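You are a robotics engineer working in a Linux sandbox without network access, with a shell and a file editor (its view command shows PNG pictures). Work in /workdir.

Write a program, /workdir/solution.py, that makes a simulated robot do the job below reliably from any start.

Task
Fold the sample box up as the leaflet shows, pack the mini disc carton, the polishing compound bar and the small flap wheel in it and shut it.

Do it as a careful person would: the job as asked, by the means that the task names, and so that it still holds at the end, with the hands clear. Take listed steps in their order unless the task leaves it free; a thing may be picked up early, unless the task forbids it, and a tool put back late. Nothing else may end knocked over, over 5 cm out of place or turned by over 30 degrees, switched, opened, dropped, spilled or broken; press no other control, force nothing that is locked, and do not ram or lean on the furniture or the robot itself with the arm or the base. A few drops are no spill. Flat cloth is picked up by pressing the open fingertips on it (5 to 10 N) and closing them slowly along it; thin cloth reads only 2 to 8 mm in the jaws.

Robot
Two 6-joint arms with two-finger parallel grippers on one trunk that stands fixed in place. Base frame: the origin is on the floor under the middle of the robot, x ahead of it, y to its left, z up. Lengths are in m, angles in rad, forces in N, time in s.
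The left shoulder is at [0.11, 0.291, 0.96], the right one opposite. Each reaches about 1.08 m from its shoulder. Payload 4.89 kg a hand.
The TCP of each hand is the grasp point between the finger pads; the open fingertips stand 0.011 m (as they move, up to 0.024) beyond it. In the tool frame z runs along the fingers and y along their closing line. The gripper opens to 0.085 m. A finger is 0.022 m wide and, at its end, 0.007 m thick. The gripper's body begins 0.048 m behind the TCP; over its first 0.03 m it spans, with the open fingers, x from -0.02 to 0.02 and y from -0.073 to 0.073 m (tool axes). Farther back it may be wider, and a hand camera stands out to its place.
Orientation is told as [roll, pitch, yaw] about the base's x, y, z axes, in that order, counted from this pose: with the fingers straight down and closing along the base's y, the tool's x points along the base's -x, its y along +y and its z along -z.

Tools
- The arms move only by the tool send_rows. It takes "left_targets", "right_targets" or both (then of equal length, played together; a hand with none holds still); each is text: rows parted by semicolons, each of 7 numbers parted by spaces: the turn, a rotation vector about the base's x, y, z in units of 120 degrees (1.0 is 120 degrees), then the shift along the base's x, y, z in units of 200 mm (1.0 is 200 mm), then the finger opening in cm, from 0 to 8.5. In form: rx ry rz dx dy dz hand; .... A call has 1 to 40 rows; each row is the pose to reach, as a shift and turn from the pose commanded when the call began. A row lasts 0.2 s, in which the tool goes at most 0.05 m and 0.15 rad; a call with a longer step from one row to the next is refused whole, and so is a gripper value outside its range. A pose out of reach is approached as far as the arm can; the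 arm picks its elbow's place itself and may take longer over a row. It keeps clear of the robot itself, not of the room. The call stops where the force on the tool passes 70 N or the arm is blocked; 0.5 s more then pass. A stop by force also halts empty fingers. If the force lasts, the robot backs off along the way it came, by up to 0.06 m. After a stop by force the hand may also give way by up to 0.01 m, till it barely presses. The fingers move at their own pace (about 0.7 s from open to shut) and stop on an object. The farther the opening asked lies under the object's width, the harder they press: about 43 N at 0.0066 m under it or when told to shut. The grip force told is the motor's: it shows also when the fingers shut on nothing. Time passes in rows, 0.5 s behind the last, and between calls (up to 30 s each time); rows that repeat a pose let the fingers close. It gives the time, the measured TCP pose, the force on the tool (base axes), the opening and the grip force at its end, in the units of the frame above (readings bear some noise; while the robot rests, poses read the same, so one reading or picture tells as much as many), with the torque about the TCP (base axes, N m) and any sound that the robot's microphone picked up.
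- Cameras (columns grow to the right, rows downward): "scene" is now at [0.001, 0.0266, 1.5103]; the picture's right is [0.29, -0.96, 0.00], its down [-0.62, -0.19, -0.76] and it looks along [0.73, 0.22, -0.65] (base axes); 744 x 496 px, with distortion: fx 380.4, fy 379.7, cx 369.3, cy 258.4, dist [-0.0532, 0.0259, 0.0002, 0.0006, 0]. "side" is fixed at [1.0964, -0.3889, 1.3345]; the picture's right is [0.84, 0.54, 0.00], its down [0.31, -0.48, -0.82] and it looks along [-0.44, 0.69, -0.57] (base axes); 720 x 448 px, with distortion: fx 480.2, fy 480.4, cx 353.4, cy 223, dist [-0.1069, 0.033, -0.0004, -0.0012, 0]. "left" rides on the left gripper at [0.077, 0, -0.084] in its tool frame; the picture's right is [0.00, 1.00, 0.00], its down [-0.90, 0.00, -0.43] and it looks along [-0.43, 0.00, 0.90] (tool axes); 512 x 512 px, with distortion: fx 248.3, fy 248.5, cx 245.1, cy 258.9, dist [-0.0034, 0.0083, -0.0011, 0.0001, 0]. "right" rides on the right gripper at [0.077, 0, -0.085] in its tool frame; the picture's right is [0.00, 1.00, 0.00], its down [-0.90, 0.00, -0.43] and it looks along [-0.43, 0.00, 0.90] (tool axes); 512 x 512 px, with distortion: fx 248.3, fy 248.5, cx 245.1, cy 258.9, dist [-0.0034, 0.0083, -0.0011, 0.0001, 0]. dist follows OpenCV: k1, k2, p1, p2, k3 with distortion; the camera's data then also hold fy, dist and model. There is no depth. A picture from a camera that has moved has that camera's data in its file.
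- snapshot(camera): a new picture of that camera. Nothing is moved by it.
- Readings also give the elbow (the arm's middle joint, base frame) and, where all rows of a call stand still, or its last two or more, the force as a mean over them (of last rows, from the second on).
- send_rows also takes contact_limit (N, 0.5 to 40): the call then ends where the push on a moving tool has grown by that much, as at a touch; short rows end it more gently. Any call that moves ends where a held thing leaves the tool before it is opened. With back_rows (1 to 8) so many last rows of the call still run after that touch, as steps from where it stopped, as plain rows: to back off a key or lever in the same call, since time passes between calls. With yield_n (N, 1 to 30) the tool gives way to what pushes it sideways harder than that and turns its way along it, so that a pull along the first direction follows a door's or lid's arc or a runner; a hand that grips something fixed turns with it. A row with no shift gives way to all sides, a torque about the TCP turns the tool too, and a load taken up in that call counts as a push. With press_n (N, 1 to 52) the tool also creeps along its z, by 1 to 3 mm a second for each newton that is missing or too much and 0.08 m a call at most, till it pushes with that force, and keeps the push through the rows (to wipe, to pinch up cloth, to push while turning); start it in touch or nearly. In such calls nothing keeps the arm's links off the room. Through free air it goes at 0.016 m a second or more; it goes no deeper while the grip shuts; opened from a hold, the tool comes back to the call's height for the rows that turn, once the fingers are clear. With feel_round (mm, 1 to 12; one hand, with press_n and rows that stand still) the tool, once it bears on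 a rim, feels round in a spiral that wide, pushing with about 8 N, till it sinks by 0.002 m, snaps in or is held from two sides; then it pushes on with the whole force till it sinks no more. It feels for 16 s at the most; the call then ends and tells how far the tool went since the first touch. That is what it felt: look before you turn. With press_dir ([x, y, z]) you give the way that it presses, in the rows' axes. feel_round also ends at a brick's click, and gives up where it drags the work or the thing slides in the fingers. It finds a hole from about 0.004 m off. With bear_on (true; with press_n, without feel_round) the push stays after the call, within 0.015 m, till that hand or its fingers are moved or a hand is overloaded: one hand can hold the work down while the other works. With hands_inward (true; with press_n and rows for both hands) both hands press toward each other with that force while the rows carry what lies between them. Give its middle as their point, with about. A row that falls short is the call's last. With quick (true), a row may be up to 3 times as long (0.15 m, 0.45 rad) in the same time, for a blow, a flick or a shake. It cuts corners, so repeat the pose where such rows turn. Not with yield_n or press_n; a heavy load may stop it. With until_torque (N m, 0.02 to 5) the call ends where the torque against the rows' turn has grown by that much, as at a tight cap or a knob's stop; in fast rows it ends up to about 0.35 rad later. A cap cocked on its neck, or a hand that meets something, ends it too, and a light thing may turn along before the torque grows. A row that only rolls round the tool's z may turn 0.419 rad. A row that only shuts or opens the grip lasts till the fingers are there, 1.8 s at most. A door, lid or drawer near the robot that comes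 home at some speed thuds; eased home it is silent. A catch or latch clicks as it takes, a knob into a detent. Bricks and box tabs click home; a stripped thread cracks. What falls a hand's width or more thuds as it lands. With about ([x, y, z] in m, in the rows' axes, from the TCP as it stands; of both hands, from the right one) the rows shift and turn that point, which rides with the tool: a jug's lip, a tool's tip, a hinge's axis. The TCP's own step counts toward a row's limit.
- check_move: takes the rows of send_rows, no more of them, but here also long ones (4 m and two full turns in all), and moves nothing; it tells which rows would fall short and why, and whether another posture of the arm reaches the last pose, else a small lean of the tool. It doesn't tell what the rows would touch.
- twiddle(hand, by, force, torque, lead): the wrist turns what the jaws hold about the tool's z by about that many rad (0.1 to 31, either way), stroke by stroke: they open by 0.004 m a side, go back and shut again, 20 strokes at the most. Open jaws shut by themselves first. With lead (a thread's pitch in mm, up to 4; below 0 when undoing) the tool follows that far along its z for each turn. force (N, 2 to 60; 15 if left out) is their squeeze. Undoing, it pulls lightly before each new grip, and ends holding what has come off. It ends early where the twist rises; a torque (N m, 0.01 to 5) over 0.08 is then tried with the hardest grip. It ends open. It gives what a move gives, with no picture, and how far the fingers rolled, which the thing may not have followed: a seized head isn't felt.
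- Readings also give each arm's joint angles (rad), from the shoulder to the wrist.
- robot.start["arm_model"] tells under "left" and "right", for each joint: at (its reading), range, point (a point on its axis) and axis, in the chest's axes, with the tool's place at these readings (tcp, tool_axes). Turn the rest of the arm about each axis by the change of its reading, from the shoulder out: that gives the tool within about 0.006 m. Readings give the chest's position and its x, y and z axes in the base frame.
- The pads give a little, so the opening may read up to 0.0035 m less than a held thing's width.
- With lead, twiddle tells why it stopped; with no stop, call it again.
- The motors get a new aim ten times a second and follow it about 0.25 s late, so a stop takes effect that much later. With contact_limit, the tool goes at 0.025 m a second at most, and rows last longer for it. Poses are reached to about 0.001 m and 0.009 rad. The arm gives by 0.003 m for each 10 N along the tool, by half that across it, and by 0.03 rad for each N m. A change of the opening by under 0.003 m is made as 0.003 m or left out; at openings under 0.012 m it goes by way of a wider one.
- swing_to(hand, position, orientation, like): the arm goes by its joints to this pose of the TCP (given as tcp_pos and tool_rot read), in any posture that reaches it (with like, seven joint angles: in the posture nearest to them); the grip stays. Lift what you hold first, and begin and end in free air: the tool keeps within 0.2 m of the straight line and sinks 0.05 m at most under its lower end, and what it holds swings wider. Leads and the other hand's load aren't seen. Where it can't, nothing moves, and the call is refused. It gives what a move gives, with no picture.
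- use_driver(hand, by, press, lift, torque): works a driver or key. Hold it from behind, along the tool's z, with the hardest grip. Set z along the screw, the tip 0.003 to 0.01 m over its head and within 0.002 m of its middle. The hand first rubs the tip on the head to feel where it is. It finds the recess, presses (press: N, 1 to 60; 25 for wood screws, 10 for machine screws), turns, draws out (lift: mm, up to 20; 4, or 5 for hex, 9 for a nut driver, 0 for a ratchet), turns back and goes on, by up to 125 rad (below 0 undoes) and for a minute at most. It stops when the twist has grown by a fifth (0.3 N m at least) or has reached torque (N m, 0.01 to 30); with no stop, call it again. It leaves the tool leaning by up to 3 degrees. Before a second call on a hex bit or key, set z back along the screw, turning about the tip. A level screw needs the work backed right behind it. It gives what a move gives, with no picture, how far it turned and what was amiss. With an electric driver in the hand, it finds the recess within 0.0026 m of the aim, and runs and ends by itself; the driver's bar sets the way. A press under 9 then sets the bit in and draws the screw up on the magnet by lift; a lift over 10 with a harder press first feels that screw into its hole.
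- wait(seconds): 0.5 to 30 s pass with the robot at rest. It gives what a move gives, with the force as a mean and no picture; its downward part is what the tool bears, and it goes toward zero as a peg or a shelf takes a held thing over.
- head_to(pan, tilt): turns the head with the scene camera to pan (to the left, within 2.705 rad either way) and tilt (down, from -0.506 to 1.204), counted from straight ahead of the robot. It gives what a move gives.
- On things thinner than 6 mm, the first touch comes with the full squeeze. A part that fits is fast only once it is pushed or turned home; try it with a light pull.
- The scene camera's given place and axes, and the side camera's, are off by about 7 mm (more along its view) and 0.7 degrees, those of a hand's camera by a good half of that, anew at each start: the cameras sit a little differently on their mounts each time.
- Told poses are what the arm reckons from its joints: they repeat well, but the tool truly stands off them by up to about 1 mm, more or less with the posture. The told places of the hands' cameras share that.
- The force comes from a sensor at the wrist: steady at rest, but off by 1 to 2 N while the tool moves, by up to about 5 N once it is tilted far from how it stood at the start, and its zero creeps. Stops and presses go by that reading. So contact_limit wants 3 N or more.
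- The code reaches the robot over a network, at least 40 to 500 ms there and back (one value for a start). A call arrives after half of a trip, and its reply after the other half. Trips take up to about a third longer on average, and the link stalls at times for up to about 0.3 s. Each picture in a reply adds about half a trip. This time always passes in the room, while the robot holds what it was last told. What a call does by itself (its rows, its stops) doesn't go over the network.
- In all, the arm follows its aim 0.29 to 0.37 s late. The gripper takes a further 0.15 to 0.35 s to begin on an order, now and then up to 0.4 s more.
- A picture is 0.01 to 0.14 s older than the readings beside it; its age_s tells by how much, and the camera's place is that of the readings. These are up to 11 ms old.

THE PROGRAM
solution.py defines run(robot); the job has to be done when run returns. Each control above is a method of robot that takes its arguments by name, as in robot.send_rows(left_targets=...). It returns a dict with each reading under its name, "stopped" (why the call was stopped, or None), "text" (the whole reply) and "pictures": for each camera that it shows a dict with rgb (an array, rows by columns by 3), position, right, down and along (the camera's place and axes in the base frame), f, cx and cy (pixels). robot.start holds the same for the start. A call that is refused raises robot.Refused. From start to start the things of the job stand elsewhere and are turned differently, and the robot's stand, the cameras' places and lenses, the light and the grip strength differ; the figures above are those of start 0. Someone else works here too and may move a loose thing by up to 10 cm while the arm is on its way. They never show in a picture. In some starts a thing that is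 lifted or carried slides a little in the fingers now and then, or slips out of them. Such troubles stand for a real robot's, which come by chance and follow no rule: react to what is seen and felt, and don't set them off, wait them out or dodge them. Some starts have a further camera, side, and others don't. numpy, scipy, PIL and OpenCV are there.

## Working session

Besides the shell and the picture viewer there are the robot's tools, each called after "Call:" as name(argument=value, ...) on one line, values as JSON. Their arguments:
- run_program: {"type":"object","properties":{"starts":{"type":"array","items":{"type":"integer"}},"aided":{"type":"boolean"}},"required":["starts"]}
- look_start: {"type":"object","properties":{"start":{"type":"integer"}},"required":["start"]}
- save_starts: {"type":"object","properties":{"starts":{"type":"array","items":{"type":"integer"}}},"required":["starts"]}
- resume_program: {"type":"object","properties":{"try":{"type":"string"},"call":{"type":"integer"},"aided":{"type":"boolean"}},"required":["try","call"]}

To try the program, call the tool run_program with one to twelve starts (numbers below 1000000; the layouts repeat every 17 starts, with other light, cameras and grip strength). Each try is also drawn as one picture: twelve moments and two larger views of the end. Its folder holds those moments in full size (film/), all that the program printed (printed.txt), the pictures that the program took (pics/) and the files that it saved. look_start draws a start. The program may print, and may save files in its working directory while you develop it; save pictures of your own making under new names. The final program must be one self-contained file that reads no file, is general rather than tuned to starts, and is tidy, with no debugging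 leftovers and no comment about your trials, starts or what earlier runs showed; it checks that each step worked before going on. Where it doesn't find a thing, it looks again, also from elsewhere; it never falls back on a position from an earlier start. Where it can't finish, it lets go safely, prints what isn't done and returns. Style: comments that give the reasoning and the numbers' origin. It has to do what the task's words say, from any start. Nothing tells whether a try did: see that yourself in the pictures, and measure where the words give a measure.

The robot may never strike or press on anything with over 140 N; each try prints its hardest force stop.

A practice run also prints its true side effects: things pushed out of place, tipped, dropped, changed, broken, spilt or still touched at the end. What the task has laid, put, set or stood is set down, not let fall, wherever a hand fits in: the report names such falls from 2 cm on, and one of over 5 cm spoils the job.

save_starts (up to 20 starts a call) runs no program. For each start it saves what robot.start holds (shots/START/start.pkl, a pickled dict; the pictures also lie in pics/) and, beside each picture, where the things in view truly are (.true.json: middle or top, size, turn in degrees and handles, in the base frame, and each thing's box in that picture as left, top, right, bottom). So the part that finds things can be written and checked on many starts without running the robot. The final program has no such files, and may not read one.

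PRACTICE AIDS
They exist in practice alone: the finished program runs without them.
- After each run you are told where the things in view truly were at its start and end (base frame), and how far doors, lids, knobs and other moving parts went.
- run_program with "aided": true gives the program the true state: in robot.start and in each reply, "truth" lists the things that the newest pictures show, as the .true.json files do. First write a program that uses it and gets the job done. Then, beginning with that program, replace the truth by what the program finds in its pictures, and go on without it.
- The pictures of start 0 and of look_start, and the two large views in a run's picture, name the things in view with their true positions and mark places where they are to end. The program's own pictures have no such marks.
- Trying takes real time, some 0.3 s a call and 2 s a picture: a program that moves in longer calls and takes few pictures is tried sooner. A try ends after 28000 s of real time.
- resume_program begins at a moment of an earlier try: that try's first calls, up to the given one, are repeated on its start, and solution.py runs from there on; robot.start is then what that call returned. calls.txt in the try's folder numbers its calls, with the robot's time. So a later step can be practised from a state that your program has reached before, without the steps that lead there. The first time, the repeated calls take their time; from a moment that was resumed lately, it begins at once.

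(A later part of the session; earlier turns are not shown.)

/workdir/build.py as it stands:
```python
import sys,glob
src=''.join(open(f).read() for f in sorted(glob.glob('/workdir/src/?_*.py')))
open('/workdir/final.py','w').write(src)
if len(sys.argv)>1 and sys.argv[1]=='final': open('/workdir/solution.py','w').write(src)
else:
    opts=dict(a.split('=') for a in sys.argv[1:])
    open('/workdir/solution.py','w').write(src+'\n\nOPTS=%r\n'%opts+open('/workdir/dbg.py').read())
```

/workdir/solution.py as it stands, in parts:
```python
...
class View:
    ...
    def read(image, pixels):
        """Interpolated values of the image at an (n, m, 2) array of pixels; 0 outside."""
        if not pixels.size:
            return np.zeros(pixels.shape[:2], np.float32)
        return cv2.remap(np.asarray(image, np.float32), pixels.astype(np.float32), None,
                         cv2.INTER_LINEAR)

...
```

```bash
cd /workdir && cat src/f_pack.py
```

```text
    # ---- packing

    def look_inside(self, hand):
        self.travel(hand, drawn_in(hand, self.tip((0, -40, 200), attitude(180, -20, 0))))
        return self.look(hand)

    def spot(self, view, sample, middle, half):
        """Look for the sample around middle; it lies on the table or on the box's floor."""
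        found = find_sample(view, sample, middle, half)
        if self.in_box(found.centre):
            floor = self.box.centre[2] + CARD / 1000
            found = find_sample(view, sample, vec(*found.centre[:2], floor), 0.04)
        self.seen.pop(sample, None)
        if found.score > 0.45:
            self.seen[sample] = found
        return self.seen.get(sample)

    def in_box(self, point):
        return (abs(self.box.local(point)[:2]) < 88).all()

    def survey(self, wanted):
        """Look along the table, and into the box, until the wanted sample is seen."""
        self.park(LEFT)
        for y in (-470, -250, -650, -40):
            self.travel(RIGHT, drawn_in(RIGHT, self.tip((-20, y, 250), attitude(180, -25, 0))))
            view = self.picture(RIGHT)
            for sample in SAMPLES:
                found = find_sample(view, sample, self.box.world((150, y, 0)), 0.36)
                if found.score > 0.45 and (sample is wanted or sample not in self.seen):
                    self.seen[sample] = found
            if wanted in self.seen:
                return self.seen[wanted]
        raise GiveUp('the %s was not found' % wanted.name)

    @staticmethod
    def jaws(centre, axes, grip, sample):
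        """Jaws about the sample's middle, the lower fingertip's corner 5 mm over its stand."""
        width = sample.width / 1000
        drop = (finger_length(width) * -axes[2, 2] + 0.011 * abs(axes[2, 0])
                + (width / 2 + 0.012) * abs(axes[2, 1]))
        # The pads' middle is 5 mm beyond the TCP.
        return Pose(centre + UP * (drop + 0.005) - axes[:, 2] * vec(0.008, 0.008, 0), axes, grip)

    def slot_pose(self, sample, lean, grip):
        axes = self.box.axes @ attitude(180, -lean)
        return self.jaws(self.box.world((*sample.slot, CARD)), axes, grip, sample)

    def choose_grasp(self, sample):
        """The easiest grasp from which the sample can be set flat into its slot, or None.

        The hand leans about its closing line by the same angle at both ends of the way.
        """
        found, options = self.seen[sample], []
        # The open fingers are to stay 20 mm from the other samples and from the box's walls.
        rims = [self.box.world(rim_points(PANELS['base'].outline * 0.85)[0])]
        for other in (other for other in self.seen if other is not sample):
            foot = footprint(other, *self.seen[other][:2])
            rims += [foot, (foot + np.roll(foot, 1, 0)) / 2]
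        rims, grip = np.vstack(rims), min(0.085, sample.width / 1000 + 0.022)
        for hand, lean, tilt in itertools.product((RIGHT, LEFT), (15, 22, 5), (0, -5, 5, -10, 10)):
            drop = self.slot_pose(sample, lean, 0)
            if not reachable(hand, drop, shifted(drop, UP * 0.13)):
                continue
            for camera in found.yaw + np.arange(0, 360, 15 if sample is WHEEL else period(sample)):
                axes = turn(UP, camera - 180) @ turn((1, 0, 0), tilt) @ attitude(180, -lean)
                pose = self.jaws(found.centre, axes, grip, sample)
                if reachable(hand, pose, shifted(pose, UP * 0.13)):
                    fingers = found.centre + np.outer((-1, 1), axes[:, 1]) * (grip / 2 + 0.006)
                    room = np.linalg.norm((rims[:, None] - fingers)[..., :2], axis=2).min()
                    cost = (4 * abs(tilt) + abs(lean - 15) + 25 * (hand == LEFT)
                            + 8 * abs(spare_reach(hand, pose)[1]) + 1e4 * max(0, 0.02 - room))
                    options.append((cost, Grasp(hand, pose, lean)))
        return min(options, key=lambda option: option[0])[1] if options else None

    def rake(self, sample):
        """Slide a sample that cannot be gripped where it lies, with a fingertip on its top.

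        On the table it goes toward a spot before the box, in the box toward its slot.
        """
        centre = self.seen[sample].centre
        inside = self.in_box(centre)
        way = (self.box.world((*sample.slot, 0) if inside else (60, -220, 0)) - centre) * (1, 1, 0)
        way *= 0.09 / max(np.linalg.norm(way), 0.09)
        # One that leans on its neighbour is up to 25 mm higher than one that lies flat, and
        # only its raised edge gives the tip a hold.
        edge = centre - inside * unit(way) * (sample.width / 2000 - 0.005)
        top = self.box.local(edge + UP * (SAMPLE_HEIGHT + 0.012))
        for lean, hand in itertools.product((15, 22) if inside else (30, 40), (RIGHT, LEFT)):
            toward = 180 if inside else heading(SHOULDER[hand] - centre) - self.box.yaw
            pose = self.corner(top, turn(UP, toward - 180) @ attitude(180, -lean))
            if reachable(hand, pose, shifted(pose, way), shifted(pose, UP * 0.11)):
                self.park(OTHER[hand])
                self.touch(hand, pose, 0.013)
                self.arms.go(hand, shifted(self.arms.aim[hand], way), step=0.006,
                             press_n=6, press_dir=[0, 0, -1])
                self.arms.settle(hand)
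                self.rise(hand)
                self.spot(self.picture(hand), sample, centre + way, 0.12)
                return
        raise GiveUp('the %s lies out of reach' % sample.name)

    def holds(self, hand, sample):
        """The pads give by up to 3.5 mm; empty jaws go on to the opening asked."""
        return -0.005 < self.arms.opening(hand) - sample.width / 1000 < 0.004

    def pick(self, sample):
        """Come down on the sample in two stages, looking at each; the grasp, if it holds."""
        grasp, height = self.choose_grasp(sample), 0.12
        for _ in range(5):
            if not grasp:
                self.rake(sample)
                return None
            hand, before = grasp.hand, self.seen[sample]
            if height > 0.1:
                self.park(OTHER[hand])
                self.travel(hand, shifted(grasp.pose, UP * height))
            else:
                self.arms.go(hand, *[shifted(grasp.pose, UP * height)] * 3)
            now = self.spot(self.picture(hand), sample, before.centre, 0.14)
            if not now:
                return None
            shift, swing = now.centre - before.centre, wrap(now.yaw - before.yaw, period(sample))
            if np.linalg.norm(shift) > 0.025 or abs(swing) > 12:    # someone has moved it
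                grasp, height = self.choose_grasp(sample), 0.12
                continue
            axes = turn(UP, swing) @ grasp.pose.axes
            grasp = grasp._replace(pose=self.jaws(now.centre, axes, grasp.pose.grip, sample))
            if height < 0.1:
                break
            height = 0.04
        else:
            return None
        self.arms.go(hand, shifted(grasp.pose, UP * 0.025))
        if not self.arms.feel(hand, grasp.pose, 0, force=6):
            # Asking for 6.6 mm or more under the width gives the full squeeze.
            self.arms.go(hand, grasp.pose._replace(grip=sample.width / 1000 - 0.008))
            if self.holds(hand, sample):
                return grasp
            self.arms.go(hand, grasp.pose)
        # It leans on something, or a finger has no room beside it.
        self.rise(hand)
        self.rake(sample)
        return None

    def put(self, sample, grasp):
        """Carry the sample low over the table, lift it over the wall and set it down."""
        hand, start = grasp.hand, self.arms.aim[grasp.hand]

        def over_slot(z, x=0, y=0):
            pose = self.slot_pose(sample, grasp.lean, start.grip)
            return shifted(pose, self.box.axes @ vec(x, y, z) / 1000)

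        def carry(*poses):
            for pose in poses:
                self.arms.go(hand, pose, step=0.025)
                if not self.holds(hand, sample):
                    return False
            return True

        # Carried low, a sample that slips does not fall far.  The walls are 54 mm high.
        before_box = 30, -170 - sample.slot[1]
        way = ([shifted(start, UP * 0.066)] if self.in_box(start.place) else
               [shifted(start, UP * 0.035), over_slot(35, *before_box), over_slot(66, *before_box)])
        if carry(*way, over_slot(66)):
            self.look(hand)
            if carry(over_slot(66), over_slot(12)):
                self.arms.feel(hand, over_slot(-6), over_slot(2).place[2])
        self.arms.go(hand, self.arms.aim[hand]._replace(grip=sample.width / 1000 + 0.008))
        view = self.look_inside(hand)
        for other in SAMPLES[:SAMPLES.index(sample) + 1]:
            self.spot(view, other, self.box.world((0, 0, 0)), 0.1)

    def packed(self, sample):
        """In its slot, and clear of where the wings and the flap come down."""
        found = self.seen[sample]
        corners = self.box.local(footprint(sample, found.centre, found.yaw))
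        return (np.linalg.norm(self.box.local(found.centre)[:2] - sample.slot) < 12
                and (abs(corners[:, :2] - (0, 6)) < (76, 70)).all())

    def pack(self):
        for sample in SAMPLES:
            for _ in range(7):
                if sample not in self.seen:
                    self.survey(sample)
                if self.packed(sample):
                    break
                grasp = self.pick(sample)
                if grasp:
                    self.put(sample, grasp)
            else:
                raise GiveUp('the %s could not be packed' % sample.name)
        self.stand_by(LEFT, RIGHT)

    # ---- the lid

    def with_lid(self, back, lid, flap=FLAP.aim):
        box = self.box.copy()
        for name, angle in (('back wall', back), ('lid', lid), ('flap', flap)):
            box.expect(name, angle, 3)
        return box

    def posed(self, name, along, back, lid, flap=FLAP.aim):
        """The point that far from the panel's hinge, and its axes, with the lid's hinges so."""
        panel, (rot, shift) = PANELS[name], self.with_lid(back, lid, flap).frames()[name]
        return rot @ (panel.hinge + panel.outward * along) + shift, rot

    def on_outside(self, axes, *where):
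        """The pose that sets the shut tip's leading edge on the panel's outer face."""
        point, rot = self.posed(*where)
        corners = TIP_CORNERS @ axes.T
        lead = corners[np.argsort(corners @ rot[:, 2])[-2:]].mean(0)
        return self.tip(point - rot[:, 2] * CARD / 2 - lead, axes)

    def raise_lid(self):
        """Lift the lid by its flap until the back wall's crease sets and leaves a gap below."""
        def pinch(back, lid, grip=0.0):
            point, rot = self.posed('flap', 38, back, lid)
            axes = self.box.axes @ rot @ turn((1, 0, 0), -90) @ DOWN
            return Pose(self.box.world(point + vec(FLAP.spots[0], 0, 0)), axes, grip)

        def drawn_back(pose):
            return shifted(pose, -pose.axes[:, 2] * 0.05)

        self.hold(ON_WALL_TOP)
        self.travel(LEFT, drawn_back(pinch(0, 0, 0.04)))
        self.arms.go(LEFT, pinch(0, 0, 0.04), step=0.02)
        self.arms.go(LEFT, pinch(0, 0))
        self.arms.go(LEFT, *(pinch(b, min(2 * b, 8)) for b in range(5, 61, 5)), step=0.03)
        self.arms.wait(3)
        self.arms.go(LEFT, *(pinch(b, (b - 20) / 5) for b in range(55, 19, -5)), step=0.03)
        self.arms.go(LEFT, pinch(20, 0, 0.03))
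        self.arms.go(LEFT, drawn_back(pinch(20, 0, 0.03)))
        self.box = self.with_lid(20, 0)

    def tuck_lid(self):
        """The left finger brings the lid over; the right one steers the flap inside the wall."""
        behind, before = attitude(90, 6, 35), attitude(270, -15, -20)

        def lid(along, back, angle):
            return self.on_outside(behind, 'lid', along, back, angle)

        def flap(along, angle, bend):
            return self.on_outside(before, 'flap', along, 90, angle, bend)

        self.hold(ON_WALL_TOP)
        self.travel(LEFT, self.tip((0, 360, 150), behind))
        self.arms.go(LEFT, self.tip((0, 350, 12), behind), self.tip((0, 285, 9), behind), step=0.03)
        self.arms.go(LEFT, *(lid(145, b, min(b / 3, 16)) for b in range(10, 91, 10)),
                     *(lid(156 - 0.7 * a, 90, a) for a in (30, 45, 55, 60)), step=0.02)
        # Close to the hinge the finger pushes more down than forward, so the box stays put.
        self.arms.go(LEFT, lid(80, 90, 59), lid(45, 90, 60), step=0.01)
        pinned, self.held = self.arms.aim[RIGHT], None
        way_out = vec((0, -0.003, 0.016), (0, -0.025, 0.02)) @ self.box.axes.T
        self.arms.go(RIGHT, *(shifted(pinned, by) for by in way_out), step=0.01)
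        self.arms.settle(RIGHT)
        self.arms.go(RIGHT, self.corner((0, -115, 110), before, 1), step=0.02)
        # The flap's edge passes the wall's top at 75 degrees, and must be bent by 97 for that.
        # Up to 12 degrees of the bend asked are lost as the back wall and the arm give.
        for bend in (114, 122, 130):
            self.arms.go(LEFT, lid(45, 90, 65), step=0.003)
            self.arms.go(RIGHT, flap(27, 65, 56), flap(27, 65, 85), flap(27, 65, bend), step=0.005)
            angles = np.arange(66, 79.1, 1)
            self.arms.move({LEFT: [lid(45, 90, a) for a in angles],
                            RIGHT: [flap(27 - 0.65 * (a - 65), a, bend) for a in angles]})
            away = self.box.axes @ vec(0, -0.016, 0.004)
            self.arms.go(RIGHT, shifted(self.arms.aim[RIGHT], away), step=0.004)
            self.arms.go(RIGHT, self.tip((0, -120, 110), before))
            # An early stop means that the flap stands on the wall instead of inside it.
            self.arms.go(LEFT, lid(45, 90, 93), step=0.002, contact_limit=10)
            if self.arms.aim[LEFT].place[2] < lid(45, 90, 87).place[2]:
                self.arms.wait(SETTING)
                break
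        self.arms.go(LEFT, lid(45, 90, 80), self.tip((0, 130, 100), behind), step=0.01)
        self.box = self.with_lid(88, 93, 85)
        self.stand_by(LEFT, RIGHT)

    def shut(self):
        for _ in range(3):
            if self.box.angle['back wall'] < 10:
                self.raise_lid()
            self.tuck_lid()
            view = self.look_inside(RIGHT)
            if (read_angle(view, self.box, 'lid', np.arange(60, 100, 1.5))[0] > 87
                    and find_sample(view, CARTON, self.seen[CARTON].centre, 0.03).score < 0.45):
                return
            # Unless the flap holds it, the lid springs half open; or the finger has missed it.
            guesses = (self.with_lid(*angles) for angles in ((52, 55), (20, 0), (0, 0)))
            self.box = max((fit_box([view], box) for box in guesses), key=lambda fit: fit[1])[0]
        raise GiveUp('the lid does not stay shut')

    def let_go(self):
        """Set down whatever a hand holds and take both hands away."""
        for hand in (LEFT, RIGHT):
            pose = self.arms.aim[hand]
            if self.box and self.arms.opening(hand) > pose.grip + 0.003 > 0.02:
                self.arms.feel(hand, shifted(pose, -UP * 0.15), 0)
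                self.arms.go(hand, self.arms.aim[hand]._replace(grip=pose.grip + 0.016))
        if self.box:
            self.park(LEFT, RIGHT)


STEPS = (('finding the flat box', Job.find_blank),
         ('laying it along the table\'s edge', Job.place_blank),
         ('folding up the sides', Job.fold_sides),
         ('folding in the ears', Job.fold_ears),
         ('locking the front wall', Job.fold_front),
         ('folding the wings and the flap', Job.fold_wings),
         ('packing the samples', Job.pack),
         ('shutting the lid', Job.shut))


def run(robot):
    job = Job(robot)
    for number, (_, step) in enumerate(STEPS):
        try:
            step(job)
        except (GiveUp, robot.Refused) as reason:
            print('Stopped: %s.' % reason)
            print('Not done: %s.' % ', '.join(what for what, _ in STEPS[number:]))
            break
    else:
        print('The box is folded, packed and shut.')
    job.let_go()
```

```bash
cd /workdir && python3 build.py final && python3 -c "
import ast;ast.parse(open('solution.py').read());print('ok')" && wc solution.py && cp solution.py keep/final_080.py && grep -n "open(\|truth\|pickle\|OPTS" solution.py
```

```text
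ok
 1576  9611 76876 solution.py
```

Call:
run_program(starts=[400,401,402,403,404,405,406,407,408,409,410,411], aided=false)

```text
start 400: the program ran to its end; ended at 839 s after 394 calls; force stops 0; side effects: none; picture: runs/080_start400/film.png
truly, at the start (base frame, m): sample box middle [0.844, -0.119, 0.741], turned 22.0 degrees; mini disc carton middle [0.66, -0.266, 0.75], turned -167.0 degrees; sample box inside top [0.844, -0.117, 0.743], turned 22.0 degrees; polishing compound bar middle [0.864, -0.418, 0.75], turned 94.0 degrees; small flap wheel middle [0.953, -0.348, 0.75], turned -108.0 degrees; sample box left lid wing middle [0.661, 0.047, 0.741], turned to 0.0 degrees (shut 90.0, open 0.0); sample box left back ear middle [0.694, -0.06, 0.741], turned to 0.0 degrees (shut 90.0, open 0.0); sample box lid middle [0.761, 0.084, 0.741], turned to 0.0 degrees (shut 90.0, open 0.0); sample box lid flap middle [0.722, 0.179, 0.741], turned to 0.0 degrees (shut 90.0, open 0.0); sample box left front ear middle [0.779, -0.267, 0.741], turned to -0.0 degrees (shut 90.0, open 0.0); sample box back wall middle [0.802, -0.015, 0.741], turned to -0.0 degrees (shut 90.0, open 0.0); sample box left side middle [0.736, -0.163, 0.741], turned to 0.0 degrees (shut 90.0, open 0.0)
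truly, at the end (base frame, m): sample box middle [0.664, 0.123, 0.741], turned 2.0 degrees; mini disc carton middle [0.697, 0.105, 0.753], turned -179.0 degrees; sample box inside top [0.664, 0.124, 0.743], turned 2.0 degrees; polishing compound bar middle [0.664, 0.17, 0.753], turned -178.0 degrees; small flap wheel middle [0.632, 0.104, 0.753], turned -106.0 degrees; sample box left back ear middle [0.598, 0.204, 0.767], turned to 89.5 degrees (shut 90.0, open 0.0); sample box back wall middle [0.661, 0.21, 0.767], turned to 87.7 degrees (shut 90.0, open 0.0); sample box left lid wing middle [0.58, 0.124, 0.77], turned to 97.8 degrees (shut 90.0, open 0.0); sample box right back ear middle [0.725, 0.208, 0.767], turned to 89.5 degrees (shut 90.0, open 0.0); sample box left side middle [0.572, 0.12, 0.767], turned to 89.8 degrees (shut 90.0, open 0.0); sample box lid middle [0.664, 0.13, 0.789], turned to 94.4 degrees (shut 90.0, open 0.0)
truly, parts that move: sample box left lid wing turns from 90 (shut) to 0 (open) degrees: 0 at the start, 0 to 164.5 on the way, 97.8 at the end; sample box left back ear turns from 90 (shut) to 0 (open) degrees: 0 at the start, -46.9 to 151.8 on the way, 89.5 at the end; sample box lid turns from 90 (shut) to 0 (open) degrees: 0 at the start, -1.1 to 94.4 on the way, 94.4 at the end; sample box lid flap turns from 90 (shut) to 0 (open) degrees: 0 at the start, 0 to 118.2 on the way, 85.4 at the end; sample box left front ear turns from 90 (shut) to 0 (open) degrees: -0 at the start, -47 to 148.5 on the way, 89.6 at the end; sample box back wall turns from 90 (shut) to 0 (open) degrees: -0 at the start, -0.2 to 90.5 on the way, 87.7 at the end; sample box left side turns from 90 (shut) to 0 (open) degrees: 0 at the start, -0.8 to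 151.5 on the way, 89.8 at the end; sample box right back ear turns from 90 (shut) to 0 (open) degrees: 0 at the start, -33.7 to 148.7 on the way, 89.5 at the end
The box is folded, packed and shut.

start 401: the program ran to its end; ended at 867 s after 391 calls; force stops 0; side effects: none; picture: runs/080_start401/film.png
truly, at the start (base frame, m): sample box middle [0.725, 0.404, 0.741], turned 65.0 degrees; mini disc carton middle [0.892, 0.201, 0.75], turned -40.0 degrees; sample box inside top [0.723, 0.404, 0.743], turned 65.0 degrees; polishing compound bar middle [0.863, 0.104, 0.75], turned -27.0 degrees; small flap wheel middle [0.972, 0.11, 0.75], turned -68.0 degrees; sample box back wall middle [0.622, 0.45, 0.741], turned to -0.0 degrees (shut 90.0, open 0.0); sample box lid middle [0.525, 0.495, 0.741], turned to -0.0 degrees (shut 90.0, open 0.0); sample box right back ear middle [0.672, 0.556, 0.741], turned to 0.0 degrees (shut 90.0, open 0.0); sample box left back ear middle [0.574, 0.344, 0.741], turned to 0.0 degrees (shut 90.0, open 0.0); sample box right lid wing middle [0.566, 0.593, 0.741], turned to 0.0 degrees (shut 90.0, open 0.0); sample box left lid wing middle [0.478, 0.399, 0.741], turned to 0.0 degrees (shut 90.0, open 0.0); sample box right side middle [0.773, 0.51, 0.741], turned to 0.0 degrees (shut 90.0, open 0.0); sample box left side middle [0.676, 0.297, 0.741], turned to 0.0 degrees (shut 90.0, open 0.0); sample box lid flap middle [0.432, 0.537, 0.741], turned to 0.0 degrees (shut 90.0, open 0.0); sample box front wall middle [0.827, 0.357, 0.741], turned to -0.0 degrees (shut 90.0, open 0.0); sample box right front ear middle [0.876, 0.463, 0.741], turned to -0.0 degrees (shut 90.0, open 0.0)
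truly, at the end (base frame, m): sample box middle [0.613, 0.372, 0.741], turned 46.0 degrees; mini disc carton middle [0.65, 0.383, 0.753], turned 46.0 degrees; sample box inside top [0.612, 0.373, 0.743], turned 46.0 degrees; polishing compound bar middle [0.579, 0.405, 0.753], turned 46.0 degrees; small flap wheel middle [0.605, 0.336, 0.753], turned -7.0 degrees; sample box right back ear middle [0.597, 0.475, 0.767], turned to 89.5 degrees (shut 90.0, open 0.0); sample box back wall middle [0.55, 0.432, 0.767], turned to 87.7 degrees (shut 90.0, open 0.0)
truly, parts that move: sample box back wall turns from 90 (shut) to 0 (open) degrees: -0 at the start, -0.2 to 90.5 on the way, 87.7 at the end; sample box lid turns from 90 (shut) to 0 (open) degrees: -0 at the start, -0.7 to 94.5 on the way, 94.5 at the end; sample box right back ear turns from 90 (shut) to 0 (open) degrees: 0 at the start, -59.4 to 147 on the way, 89.5 at the end; sample box left back ear turns from 90 (shut) to 0 (open) degrees: 0 at the start, -59 to 152.6 on the way, 89.5 at the end; sample box right lid wing turns from 90 (shut) to 0 (open) degrees: 0 at the start, 0 to 166.2 on the way, 98.9 at the end; sample box left lid wing turns from 90 (shut) to 0 (open) degrees: 0 at the start, -1.1 to 159.9 on the way, 95 at the end; sample box right side turns from 90 (shut) to 0 (open) degrees: 0 at the start, 0 to 155 on the way, 89.9 at the end; sample box left side turns from 90 (shut) to 0 (open) degrees: 0 at the start, -2.1 to 154.8 on the way, 89.9 at the end
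The box is folded, packed and shut.

start 402: the program ran to its end; ended at 898 s after 391 calls; force stops 0; side effects: none; picture: runs/080_start402/film.png
truly, at the start (base frame, m): sample box middle [0.785, -0.042, 0.741], turned 1.0 degrees; mini disc carton middle [0.779, -0.468, 0.75], turned 100.0 degrees; sample box inside top [0.785, -0.04, 0.743], turned 1.0 degrees; polishing compound bar middle [0.858, -0.397, 0.75], turned 72.0 degrees; small flap wheel middle [0.706, -0.32, 0.75], turned 67.0 degrees; sample box left side middle [0.667, -0.044, 0.741], turned to 0.0 degrees (shut 90.0, open 0.0); sample box left back ear middle [0.666, 0.068, 0.741], turned to 0.0 degrees (shut 90.0, open 0.0); sample box left front ear middle [0.669, -0.156, 0.741], turned to -0.0 degrees (shut 90.0, open 0.0); sample box left lid wing middle [0.674, 0.179, 0.741], turned to 0.0 degrees (shut 90.0, open 0.0); sample box back wall middle [0.783, 0.07, 0.741], turned to -0.0 degrees (shut 90.0, open 0.0); sample box front wall middle [0.786, -0.154, 0.741], turned to -0.0 degrees (shut 90.0, open 0.0); sample box lid middle [0.781, 0.177, 0.741], turned to 0.0 degrees (shut 90.0, open 0.0); sample box wall top middle [0.787, -0.183, 0.741], turned to -0.0 degrees (shut 90.0, open 0.0); sample box inner wall middle [0.787, -0.212, 0.741], turned to -0.0 degrees (shut 90.0, open 0.0); sample box right side middle [0.902, -0.04, 0.741], turned to 0.0 degrees (shut 90.0, open 0.0); sample box right back ear middle [0.9, 0.072, 0.741], turned to 0.0 degrees (shut 90.0, open 0.0)
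truly, at the end (base frame, m): sample box middle [0.668, 0.133, 0.741], turned 2.0 degrees; mini disc carton middle [0.702, 0.115, 0.753], turned 93.0 degrees; sample box inside top [0.668, 0.135, 0.743], turned 2.0 degrees; polishing compound bar middle [0.672, 0.181, 0.753], turned 2.0 degrees; small flap wheel middle [0.637, 0.113, 0.753], turned 68.0 degrees; sample box left back ear middle [0.603, 0.214, 0.767], turned to 89.5 degrees (shut 90.0, open 0.0); sample box back wall middle [0.666, 0.22, 0.767], turned to 87.7 degrees (shut 90.0, open 0.0); sample box left lid wing middle [0.583, 0.135, 0.77], turned to 95.8 degrees (shut 90.0, open 0.0); sample box left side middle [0.577, 0.13, 0.767], turned to 89.8 degrees (shut 90.0, open 0.0); sample box right back ear middle [0.729, 0.218, 0.767], turned to 89.5 degrees (shut 90.0, open 0.0); sample box lid middle [0.668, 0.14, 0.79], turned to 94.3 degrees (shut 90.0, open 0.0)
truly, parts that move: sample box left side turns from 90 (shut) to 0 (open) degrees: 0 at the start, -1.5 to 150.9 on the way, 89.8 at the end; sample box left back ear turns from 90 (shut) to 0 (open) degrees: 0 at the start, -45 to 150.5 on the way, 89.5 at the end; sample box left front ear turns from 90 (shut) to 0 (open) degrees: -0 at the start, -45 to 148.9 on the way, 89.6 at the end; sample box left lid wing turns from 90 (shut) to 0 (open) degrees: 0 at the start, 0 to 161.1 on the way, 95.8 at the end; sample box back wall turns from 90 (shut) to 0 (open) degrees: -0 at the start, -0.1 to 90.5 on the way, 87.7 at the end; sample box front wall turns from 90 (shut) to 0 (open) degrees: -0 at the start, -0.2 to 90.5 on the way, 89.4 at the end; sample box lid turns from 90 (shut) to 0 (open) degrees: 0 at the start, -0.9 to 94.3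 on the way, 94.3 at the end; sample box wall top turns from 90 (shut) to 0 (open) degrees: -0 at the start, -0 to 98.1 on the way, 90.3 at the end
The box is folded, packed and shut.

start 403: the program ran to its end; ended at 839 s after 397 calls; force stops 0; side effects: none; picture: runs/080_start403/film.png
truly, at the start (base frame, m): sample box middle [0.736, -0.026, 0.741], turned -11.0 degrees; mini disc carton middle [0.799, -0.476, 0.75], turned 70.0 degrees; sample box inside top [0.736, -0.024, 0.743], turned -11.0 degrees; polishing compound bar middle [1.038, -0.343, 0.75], turned -12.0 degrees; small flap wheel middle [0.824, -0.355, 0.75], turned -35.0 degrees; sample box left back ear middle [0.642, 0.106, 0.741], turned to 0.0 degrees (shut 90.0, open 0.0); sample box left side middle [0.621, -0.004, 0.741], turned to 0.0 degrees (shut 90.0, open 0.0); sample box left lid wing middle [0.673, 0.213, 0.741], turned to 0.0 degrees (shut 90.0, open 0.0); sample box back wall middle [0.757, 0.085, 0.741], turned to -0.0 degrees (shut 90.0, open 0.0); sample box left front ear middle [0.6, -0.114, 0.741], turned to -0.0 degrees (shut 90.0, open 0.0); sample box lid middle [0.777, 0.19, 0.741], turned to 0.0 degrees (shut 90.0, open 0.0); sample box front wall middle [0.715, -0.136, 0.741], turned to -0.0 degrees (shut 90.0, open 0.0); sample box wall top middle [0.709, -0.164, 0.741], turned to -0.0 degrees (shut 90.0, open 0.0); sample box lid flap middle [0.796, 0.29, 0.741], turned to 0.0 degrees (shut 90.0, open 0.0); sample box inner wall middle [0.704, -0.192, 0.741], turned to -0.0 degrees (shut 90.0, open 0.0); sample box right back ear middle [0.872, 0.062, 0.741], turned to 0.0 degrees (shut 90.0, open 0.0)
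truly, at the end (base frame, m): sample box middle [0.684, 0.139, 0.741], turned 1.0 degrees; mini disc carton middle [0.717, 0.121, 0.753], turned 91.0 degrees; sample box inside top [0.684, 0.141, 0.743], turned 1.0 degrees; polishing compound bar middle [0.681, 0.187, 0.753], turned 0.0 degrees; small flap wheel middle [0.653, 0.121, 0.753], turned -66.0 degrees; sample box left back ear middle [0.62, 0.222, 0.767], turned to 89.5 degrees (shut 90.0, open 0.0); sample box back wall middle [0.683, 0.227, 0.767], turned to 87.7 degrees (shut 90.0, open 0.0); sample box left lid wing middle [0.599, 0.143, 0.77], turned to 97.3 degrees (shut 90.0, open 0.0); sample box left side middle [0.592, 0.138, 0.767], turned to 89.9 degrees (shut 90.0, open 0.0); sample box right back ear middle [0.746, 0.224, 0.767], turned to 89.5 degrees (shut 90.0, open 0.0); sample box lid middle [0.684, 0.146, 0.789], turned to 94.5 degrees (shut 90.0, open 0.0)
truly, parts that move: sample box left back ear turns from 90 (shut) to 0 (open) degrees: 0 at the start, -56.8 to 150.3 on the way, 89.5 at the end; sample box left side turns from 90 (shut) to 0 (open) degrees: 0 at the start, -0.2 to 154.2 on the way, 89.9 at the end; sample box left lid wing turns from 90 (shut) to 0 (open) degrees: 0 at the start, 0 to 163.5 on the way, 97.3 at the end; sample box back wall turns from 90 (shut) to 0 (open) degrees: -0 at the start, -0.2 to 90.5 on the way, 87.7 at the end; sample box left front ear turns from 90 (shut) to 0 (open) degrees: -0 at the start, -56.8 to 147.8 on the way, 89.6 at the end; sample box lid turns from 90 (shut) to 0 (open) degrees: 0 at the start, -1.1 to 94.5 on the way, 94.5 at the end; sample box front wall turns from 90 (shut) to 0 (open) degrees: -0 at the start, -0.1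 to 90.5 on the way, 89.4 at the end; sample box wall top turns from 90 (shut) to 0 (open) degrees: -0 at the start, -0 to 98.3 on the way, 90.4 at the end
The box is folded, packed and shut.

start 404: the program ran to its end; ended at 17 s after 12 calls; force stops 0; side effects: none; picture: runs/080_start404/film.png
truly, at the start (base frame, m): sample box middle [0.73, -0.069, 0.741], turned -3.0 degrees; mini disc carton middle [0.683, -0.404, 0.75], turned 58.0 degrees; sample box inside top [0.73, -0.067, 0.743], turned -3.0 degrees; polishing compound bar middle [0.845, -0.463, 0.75], turned -105.0 degrees; small flap wheel middle [0.89, -0.325, 0.75], turned -159.0 degrees; sample box left back ear middle [0.619, 0.048, 0.741], turned to 0.0 degrees (shut 90.0, open 0.0); sample box left lid wing middle [0.635, 0.159, 0.741], turned to 0.0 degrees (shut 90.0, open 0.0); sample box left side middle [0.613, -0.063, 0.741], turned to 0.0 degrees (shut 90.0, open 0.0); sample box back wall middle [0.736, 0.043, 0.741], turned to -0.0 degrees (shut 90.0, open 0.0); sample box lid middle [0.741, 0.15, 0.741], turned to 0.0 degrees (shut 90.0, open 0.0); sample box left front ear middle [0.608, -0.176, 0.741], turned to -0.0 degrees (shut 90.0, open 0.0); sample box inner wall middle [0.722, -0.239, 0.741], turned to -0.0 degrees (shut 90.0, open 0.0); sample box lid flap middle [0.747, 0.252, 0.741], turned to 0.0 degrees (shut 90.0, open 0.0); sample box wall top middle [0.723, -0.21, 0.741], turned to -0.0 degrees (shut 90.0, open 0.0); sample box front wall middle [0.725, -0.181, 0.741], turned to -0.0 degrees (shut 90.0, open 0.0); sample box right back ear middle [0.853, 0.037, 0.741], turned to 0.0 degrees (shut 90.0, open 0.0)
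truly, at the end (base frame, m): sample box middle [0.73, -0.069, 0.741], turned -3.0 degrees; mini disc carton middle [0.683, -0.404, 0.75], turned 58.0 degrees; sample box inside top [0.73, -0.067, 0.743], turned -3.0 degrees; polishing compound bar middle [0.845, -0.463, 0.75], turned -105.0 degrees; small flap wheel middle [0.89, -0.325, 0.75], turned -159.0 degrees
truly, parts that move: sample box left back ear turns from 90 (shut) to 0 (open) degrees: 0 at the start, 0 to 0 on the way, 0 at the end; sample box left lid wing turns from 90 (shut) to 0 (open) degrees: 0 at the start, 0 to 0 on the way, 0 at the end; sample box left side turns from 90 (shut) to 0 (open) degrees: 0 at the start, 0 to 0 on the way, 0 at the end; sample box back wall turns from 90 (shut) to 0 (open) degrees: -0 at the start, -0 to -0 on the way, -0 at the end; sample box lid turns from 90 (shut) to 0 (open) degrees: 0 at the start, 0 to 0 on the way, 0 at the end; sample box left front ear turns from 90 (shut) to 0 (open) degrees: -0 at the start, -0 to -0 on the way, -0 at the end; sample box inner wall turns from 90 (shut) to 0 (open) degrees: -0 at the start, -0 to -0 on the way, -0 at the end; sample box lid flap turns from 90 (shut) to 0 (open) degrees: 0 at the start, 0 to 0 on the way, 0 at the end
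Stopped: the flat box was not found.
Not done: finding the flat box, laying it along the table's edge, folding up the sides, folding in the ears, locking the front wall, folding the wings and the flap, packing the samples, shutting the lid.

start 405: the program ran to its end; ended at 861 s after 378 calls; force stops 0; side effects: none; picture: runs/080_start405/film.png
truly, at the start (base frame, m): sample box middle [0.743, -0.094, 0.741], turned -6.0 degrees; mini disc carton middle [0.649, -0.413, 0.75], turned -91.0 degrees; sample box inside top [0.743, -0.092, 0.743], turned -6.0 degrees; polishing compound bar middle [0.825, -0.394, 0.75], turned -96.0 degrees; small flap wheel middle [0.916, -0.504, 0.75], turned 154.0 degrees; sample box left back ear middle [0.639, 0.03, 0.741], turned to 0.0 degrees (shut 90.0, open 0.0); sample box left side middle [0.626, -0.081, 0.741], turned to 0.0 degrees (shut 90.0, open 0.0); sample box left lid wing middle [0.661, 0.139, 0.741], turned to 0.0 degrees (shut 90.0, open 0.0); sample box back wall middle [0.755, 0.018, 0.741], turned to -0.0 degrees (shut 90.0, open 0.0); sample box left front ear middle [0.614, -0.193, 0.741], turned to -0.0 degrees (shut 90.0, open 0.0); sample box lid middle [0.767, 0.124, 0.741], turned to 0.0 degrees (shut 90.0, open 0.0); sample box inner wall middle [0.724, -0.262, 0.741], turned to -0.0 degrees (shut 90.0, open 0.0); sample box wall top middle [0.727, -0.234, 0.741], turned to -0.0 degrees (shut 90.0, open 0.0); sample box front wall middle [0.73, -0.206, 0.741], turned to -0.0 degrees (shut 90.0, open 0.0); sample box lid flap middle [0.779, 0.226, 0.741], turned to 0.0 degrees (shut 90.0, open 0.0); sample box right back ear middle [0.871, 0.004, 0.741], turned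 to 0.0 degrees (shut 90.0, open 0.0)
truly, at the end (base frame, m): sample box middle [0.665, 0.119, 0.741], turned 1.0 degrees; sample box inside top [0.665, 0.12, 0.743], turned 1.0 degrees; polishing compound bar middle [0.664, 0.166, 0.753], turned 1.0 degrees; small flap wheel middle [0.633, 0.098, 0.753], turned 171.0 degrees; sample box left back ear middle [0.6, 0.201, 0.767], turned to 89.5 degrees (shut 90.0, open 0.0); sample box back wall middle [0.663, 0.206, 0.767], turned to 87.7 degrees (shut 90.0, open 0.0); sample box left lid wing middle [0.58, 0.121, 0.769], turned to 98.2 degrees (shut 90.0, open 0.0); sample box right back ear middle [0.726, 0.203, 0.767], turned to 89.5 degrees (shut 90.0, open 0.0); sample box left side middle [0.573, 0.117, 0.767], turned to 90.0 degrees (shut 90.0, open 0.0); sample box lid middle [0.664, 0.126, 0.789], turned to 94.6 degrees (shut 90.0, open 0.0)
truly, parts that move: sample box left back ear turns from 90 (shut) to 0 (open) degrees: 0 at the start, -59.7 to 152.2 on the way, 89.5 at the end; sample box left side turns from 90 (shut) to 0 (open) degrees: 0 at the start, -0.9 to 155.1 on the way, 90 at the end; sample box left lid wing turns from 90 (shut) to 0 (open) degrees: 0 at the start, 0 to 165.2 on the way, 98.2 at the end; sample box back wall turns from 90 (shut) to 0 (open) degrees: -0 at the start, -0.2 to 90.5 on the way, 87.7 at the end; sample box left front ear turns from 90 (shut) to 0 (open) degrees: -0 at the start, -59.8 to 147.6 on the way, 89.6 at the end; sample box lid turns from 90 (shut) to 0 (open) degrees: 0 at the start, -0.8 to 94.6 on the way, 94.6 at the end; sample box inner wall turns from 90 (shut) to 0 (open) degrees: -0 at the start, -0 to 108.4 on the way, 89.4 at the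 end; sample box wall top turns from 90 (shut) to 0 (open) degrees: -0 at the start, -0 to 98.2 on the way, 89.8 at the end
The box is folded, packed and shut.

start 406: the program crashed; ended at 1039 s after 393 calls; force stops 0; side effects: none; picture: runs/080_start406/film.png
truly, at the start (base frame, m): sample box middle [0.742, -0.119, 0.741], turned 9.0 degrees; mini disc carton middle [0.712, -0.376, 0.75], turned -90.0 degrees; sample box inside top [0.742, -0.118, 0.743], turned 9.0 degrees; polishing compound bar middle [0.843, -0.519, 0.75], turned 49.0 degrees; small flap wheel middle [0.921, -0.402, 0.75], turned -90.0 degrees; sample box left lid wing middle [0.603, 0.084, 0.741], turned to 0.0 degrees (shut 90.0, open 0.0); sample box left back ear middle [0.61, -0.027, 0.741], turned to 0.0 degrees (shut 90.0, open 0.0); sample box lid middle [0.709, 0.097, 0.741], turned to 0.0 degrees (shut 90.0, open 0.0); sample box back wall middle [0.725, -0.008, 0.741], turned to -0.0 degrees (shut 90.0, open 0.0); sample box left side middle [0.626, -0.137, 0.741], turned to 0.0 degrees (shut 90.0, open 0.0); sample box lid flap middle [0.693, 0.199, 0.741], turned to 0.0 degrees (shut 90.0, open 0.0); sample box left front ear middle [0.644, -0.248, 0.741], turned to -0.0 degrees (shut 90.0, open 0.0); sample box right lid wing middle [0.814, 0.117, 0.741], turned to 0.0 degrees (shut 90.0, open 0.0); sample box right back ear middle [0.841, 0.009, 0.741], turned to 0.0 degrees (shut 90.0, open 0.0); sample box inner wall middle [0.768, -0.287, 0.741], turned to -0.0 degrees (shut 90.0, open 0.0); sample box wall top middle [0.764, -0.259, 0.741], turned to -0.0 degrees (shut 90.0, open 0.0)
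truly, at the end (base frame, m): sample box middle [0.676, 0.125, 0.741], turned 1.0 degrees; mini disc carton middle [0.715, 0.107, 0.753], turned -89.0 degrees; sample box inside top [0.676, 0.126, 0.743], turned 1.0 degrees; polishing compound bar middle [0.675, 0.172, 0.753], turned 1.0 degrees; small flap wheel middle [0.644, 0.107, 0.753], turned -73.0 degrees; sample box wall top middle [0.679, 0.041, 0.793], turned to 90.0 degrees (shut 90.0, open 0.0); sample box lid middle [0.676, 0.132, 0.79], turned to 94.2 degrees (shut 90.0, open 0.0); sample box inner wall middle [0.678, 0.045, 0.767], turned to 89.2 degrees (shut 90.0, open 0.0); sample box lid flap middle [0.678, 0.049, 0.766], turned to 85.6 degrees (shut 90.0, open 0.0); sample box front wall middle [0.679, 0.038, 0.767], turned to 89.4 degrees (shut 90.0, open 0.0); sample box left front ear middle [0.617, 0.04, 0.766], turned to 89.6 degrees (shut 90.0, open 0.0); sample box left lid wing middle [0.592, 0.127, 0.77], turned to 99.4 degrees (shut 90.0, open 0.0); sample box right front ear middle [0.741, 0.043, 0.767], turned to 89.6 degrees (shut 90.0, open 0.0); sample box left side middle [0.585, 0.122, 0.767], turned to 91.2 degrees (shut 90.0, open 0.0); sample box right lid wing middle [0.76, 0.131, 0.77], turned to 99.8 degrees (shut 90.0, open 0.0); sample box right side middle [0.768, 0.127, 0.767], turned to 89.9 degrees (shut 90.0, open 0.0)
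truly, parts that move: sample box left lid wing turns from 90 (shut) to 0 (open) degrees: 0 at the start, 0 to 166.6 on the way, 99.4 at the end; sample box left back ear turns from 90 (shut) to 0 (open) degrees: 0 at the start, -57.1 to 153.3 on the way, 89.8 at the end; sample box lid turns from 90 (shut) to 0 (open) degrees: 0 at the start, -0.7 to 94.2 on the way, 94.2 at the end; sample box back wall turns from 90 (shut) to 0 (open) degrees: -0 at the start, -0.2 to 90.5 on the way, 87.7 at the end; sample box left side turns from 90 (shut) to 0 (open) degrees: 0 at the start, -0.1 to 154.3 on the way, 91.2 at the end; sample box lid flap turns from 90 (shut) to 0 (open) degrees: 0 at the start, 0 to 115.6 on the way, 85.6 at the end; sample box left front ear turns from 90 (shut) to 0 (open) degrees: -0 at the start, -57.2 to 149.8 on the way, 89.6 at the end; sample box right lid wing turns from 90 (shut) to 0 (open) degrees: 0 at the start, 0 to 167.3 on the way, 99.8 at the end
Traceback (most recent call last):
  File "solution.py", line 1569, in run
    step(job)
    ~~~~^^^^^
  File "solution.py", line 1537, in shut
    and find_sample(view, CARTON, self.seen[CARTON].centre, 0.03).score < 0.45):
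                                  ~~~~~~~~~^^^^^^^^
KeyError: Sample(name='mini disc carton', length=55, width=55, slot=(33, -20))

start 407: the program ran to its end; ended at 850 s after 391 calls; force stops 0; side effects: none; picture: runs/080_start407/film.png
truly, at the start (base frame, m): sample box middle [0.792, -0.056, 0.741], turned 21.0 degrees; mini disc carton middle [0.724, -0.377, 0.75], turned -113.0 degrees; sample box inside top [0.792, -0.055, 0.743], turned 21.0 degrees; polishing compound bar middle [0.89, -0.517, 0.75], turned -56.0 degrees; small flap wheel middle [0.974, -0.397, 0.75], turned 26.0 degrees; sample box left lid wing middle [0.611, 0.112, 0.741], turned to 0.0 degrees (shut 90.0, open 0.0); sample box left back ear middle [0.642, 0.005, 0.741], turned to 0.0 degrees (shut 90.0, open 0.0); sample box lid middle [0.712, 0.148, 0.741], turned to -0.0 degrees (shut 90.0, open 0.0); sample box back wall middle [0.751, 0.048, 0.741], turned to -0.0 degrees (shut 90.0, open 0.0); sample box left side middle [0.683, -0.099, 0.741], turned to 0.0 degrees (shut 90.0, open 0.0); sample box lid flap middle [0.674, 0.243, 0.741], turned to 0.0 degrees (shut 90.0, open 0.0); sample box left front ear middle [0.724, -0.204, 0.741], turned to -0.0 degrees (shut 90.0, open 0.0); sample box right lid wing middle [0.81, 0.19, 0.741], turned to 0.0 degrees (shut 90.0, open 0.0); sample box right back ear middle [0.86, 0.09, 0.741], turned to 0.0 degrees (shut 90.0, open 0.0)
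truly, at the end (base frame, m): sample box middle [0.713, 0.135, 0.741], turned 2.0 degrees; mini disc carton middle [0.747, 0.117, 0.753], turned -86.0 degrees; sample box inside top [0.713, 0.136, 0.743], turned 2.0 degrees; polishing compound bar middle [0.711, 0.183, 0.753], turned 2.0 degrees; small flap wheel middle [0.682, 0.115, 0.753], turned 29.0 degrees; sample box left back ear middle [0.646, 0.215, 0.767], turned to 89.5 degrees (shut 90.0, open 0.0); sample box back wall middle [0.709, 0.222, 0.767], turned to 87.7 degrees (shut 90.0, open 0.0); sample box left lid wing middle [0.628, 0.135, 0.769], turned to 96.6 degrees (shut 90.0, open 0.0); sample box left side middle [0.621, 0.131, 0.767], turned to 89.8 degrees (shut 90.0, open 0.0); sample box right back ear middle [0.772, 0.221, 0.767], turned to 89.5 degrees (shut 90.0, open 0.0); sample box lid middle [0.713, 0.142, 0.789], turned to 94.5 degrees (shut 90.0, open 0.0)
truly, parts that move: sample box left lid wing turns from 90 (shut) to 0 (open) degrees: 0 at the start, -0.1 to 162.5 on the way, 96.6 at the end; sample box left back ear turns from 90 (shut) to 0 (open) degrees: 0 at the start, -50.5 to 150.4 on the way, 89.5 at the end; sample box lid turns from 90 (shut) to 0 (open) degrees: -0 at the start, -0.8 to 94.5 on the way, 94.5 at the end; sample box back wall turns from 90 (shut) to 0 (open) degrees: -0 at the start, -0.2 to 90.5 on the way, 87.7 at the end; sample box left side turns from 90 (shut) to 0 (open) degrees: 0 at the start, -2 to 152.4 on the way, 89.8 at the end; sample box lid flap turns from 90 (shut) to 0 (open) degrees: 0 at the start, 0 to 116.1 on the way, 85.2 at the end; sample box left front ear turns from 90 (shut) to 0 (open) degrees: -0 at the start, -50.5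 to 148.5 on the way, 89.6 at the end; sample box right lid wing turns from 90 (shut) to 0 (open) degrees: 0 at the start, 0 to 164.8 on the way, 98.1 at the end
The box is folded, packed and shut.

start 408: the program ran to its end; ended at 952 s after 411 calls; force stops 0; side effects: none; picture: runs/080_start408/film.png
truly, at the start (base frame, m): sample box middle [0.756, 0.353, 0.741], turned 46.0 degrees; mini disc carton middle [1.027, 0.248, 0.75], turned 160.0 degrees; sample box inside top [0.755, 0.354, 0.743], turned 46.0 degrees; polishing compound bar middle [0.945, 0.038, 0.75], turned -157.0 degrees; small flap wheel middle [0.872, 0.114, 0.75], turned -63.0 degrees; sample box left back ear middle [0.594, 0.347, 0.741], turned to 0.0 degrees (shut 90.0, open 0.0); sample box back wall middle [0.675, 0.431, 0.741], turned to -0.0 degrees (shut 90.0, open 0.0); sample box left lid wing middle [0.522, 0.432, 0.741], turned to 0.0 degrees (shut 90.0, open 0.0); sample box lid middle [0.599, 0.506, 0.741], turned to 0.0 degrees (shut 90.0, open 0.0); sample box left side middle [0.674, 0.269, 0.741], turned to 0.0 degrees (shut 90.0, open 0.0); sample box right back ear middle [0.757, 0.515, 0.741], turned to 0.0 degrees (shut 90.0, open 0.0); sample box lid flap middle [0.525, 0.577, 0.741], turned to 0.0 degrees (shut 90.0, open 0.0); sample box right lid wing middle [0.671, 0.585, 0.741], turned to 0.0 degrees (shut 90.0, open 0.0); sample box right side middle [0.837, 0.437, 0.741], turned to 0.0 degrees (shut 90.0, open 0.0); sample box left front ear middle [0.755, 0.191, 0.741], turned to -0.0 degrees (shut 90.0, open 0.0); sample box front wall middle [0.836, 0.275, 0.741], turned to -0.0 degrees (shut 90.0, open 0.0)
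truly, at the end (base frame, m): sample box middle [0.605, 0.335, 0.741], turned 46.0 degrees; mini disc carton middle [0.642, 0.348, 0.753], turned -134.0 degrees; sample box inside top [0.604, 0.336, 0.743], turned 46.0 degrees; polishing compound bar middle [0.572, 0.369, 0.753], turned -134.0 degrees; small flap wheel middle [0.596, 0.299, 0.753], turned -47.0 degrees
truly, parts that move: sample box left back ear turns from 90 (shut) to 0 (open) degrees: 0 at the start, -58.6 to 149.9 on the way, 89.5 at the end; sample box back wall turns from 90 (shut) to 0 (open) degrees: -0 at the start, -0.1 to 90.5 on the way, 87.7 at the end; sample box left lid wing turns from 90 (shut) to 0 (open) degrees: 0 at the start, 0 to 159.8 on the way, 95 at the end; sample box lid turns from 90 (shut) to 0 (open) degrees: 0 at the start, -0.7 to 94.6 on the way, 94.6 at the end; sample box left side turns from 90 (shut) to 0 (open) degrees: 0 at the start, -0.7 to 154.7 on the way, 90.5 at the end; sample box right back ear turns from 90 (shut) to 0 (open) degrees: 0 at the start, -45 to 147.7 on the way, 89.5 at the end; sample box lid flap turns from 90 (shut) to 0 (open) degrees: 0 at the start, 0 to 112 on the way, 85.1 at the end; sample box right lid wing turns from 90 (shut) to 0 (open) degrees: 0 at the start, 0 to 166.4 on the way, 99.1 at the end
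The box is folded, packed and shut.

start 409: the program ran to its end; ended at 881 s after 378 calls; force stops 0; side effects: none; picture: runs/080_start409/film.png
truly, at the start (base frame, m): sample box middle [0.759, -0.199, 0.741], turned -1.0 degrees; mini disc carton middle [0.666, -0.516, 0.75], turned 62.0 degrees; sample box inside top [0.759, -0.198, 0.743], turned -1.0 degrees; polishing compound bar middle [0.861, -0.507, 0.75], turned -60.0 degrees; small flap wheel middle [0.922, -0.404, 0.75], turned -7.0 degrees; sample box left lid wing middle [0.656, 0.025, 0.741], turned to 0.0 degrees (shut 90.0, open 0.0); sample box left back ear middle [0.644, -0.086, 0.741], turned to 0.0 degrees (shut 90.0, open 0.0); sample box lid middle [0.763, 0.02, 0.741], turned to 0.0 degrees (shut 90.0, open 0.0); sample box back wall middle [0.761, -0.087, 0.741], turned to -0.0 degrees (shut 90.0, open 0.0); sample box left side middle [0.642, -0.197, 0.741], turned to 0.0 degrees (shut 90.0, open 0.0); sample box lid flap middle [0.765, 0.122, 0.741], turned to 0.0 degrees (shut 90.0, open 0.0); sample box right lid wing middle [0.87, 0.021, 0.741], turned to 0.0 degrees (shut 90.0, open 0.0); sample box left front ear middle [0.64, -0.31, 0.741], turned to -0.0 degrees (shut 90.0, open 0.0); sample box right back ear middle [0.878, -0.09, 0.741], turned to 0.0 degrees (shut 90.0, open 0.0); sample box inner wall middle [0.756, -0.369, 0.741], turned to -0.0 degrees (shut 90.0, open 0.0); sample box wall top middle [0.757, -0.341, 0.741], turned to -0.0 degrees (shut 90.0, open 0.0)
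truly, at the end (base frame, m): sample box middle [0.669, 0.077, 0.741], turned 2.0 degrees; mini disc carton middle [0.704, 0.06, 0.753], turned 94.0 degrees; sample box inside top [0.669, 0.079, 0.743], turned 2.0 degrees; polishing compound bar middle [0.669, 0.125, 0.753], turned 2.0 degrees; small flap wheel middle [0.638, 0.059, 0.753], turned 10.0 degrees; sample box left back ear middle [0.603, 0.159, 0.767], turned to 89.6 degrees (shut 90.0, open 0.0); sample box back wall middle [0.666, 0.165, 0.767], turned to 87.6 degrees (shut 90.0, open 0.0); sample box right back ear middle [0.729, 0.163, 0.767], turned to 89.5 degrees (shut 90.0, open 0.0)
truly, parts that move: sample box left lid wing turns from 90 (shut) to 0 (open) degrees: 0 at the start, 0 to 160.5 on the way, 95.5 at the end; sample box left back ear turns from 90 (shut) to 0 (open) degrees: 0 at the start, -58 to 153.2 on the way, 89.6 at the end; sample box lid turns from 90 (shut) to 0 (open) degrees: 0 at the start, -0.9 to 93.7 on the way, 93.7 at the end; sample box back wall turns from 90 (shut) to 0 (open) degrees: -0 at the start, -0.1 to 90.5 on the way, 87.6 at the end; sample box left side turns from 90 (shut) to 0 (open) degrees: 0 at the start, -0.5 to 154.6 on the way, 90.2 at the end; sample box lid flap turns from 90 (shut) to 0 (open) degrees: 0 at the start, 0 to 116.9 on the way, 86.1 at the end; sample box right lid wing turns from 90 (shut) to 0 (open) degrees: 0 at the start, 0 to 166.1 on the way, 98.9 at the end; sample box left front ear turns from 90 (shut) to 0 (open) degrees: -0 at the start, -58 to 148.7 on the way, 89.6 at the end
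The box is folded, packed and shut.

start 410: the program ran to its end; ended at 835 s after 378 calls; force stops 0; side effects: none; picture: runs/080_start410/film.png
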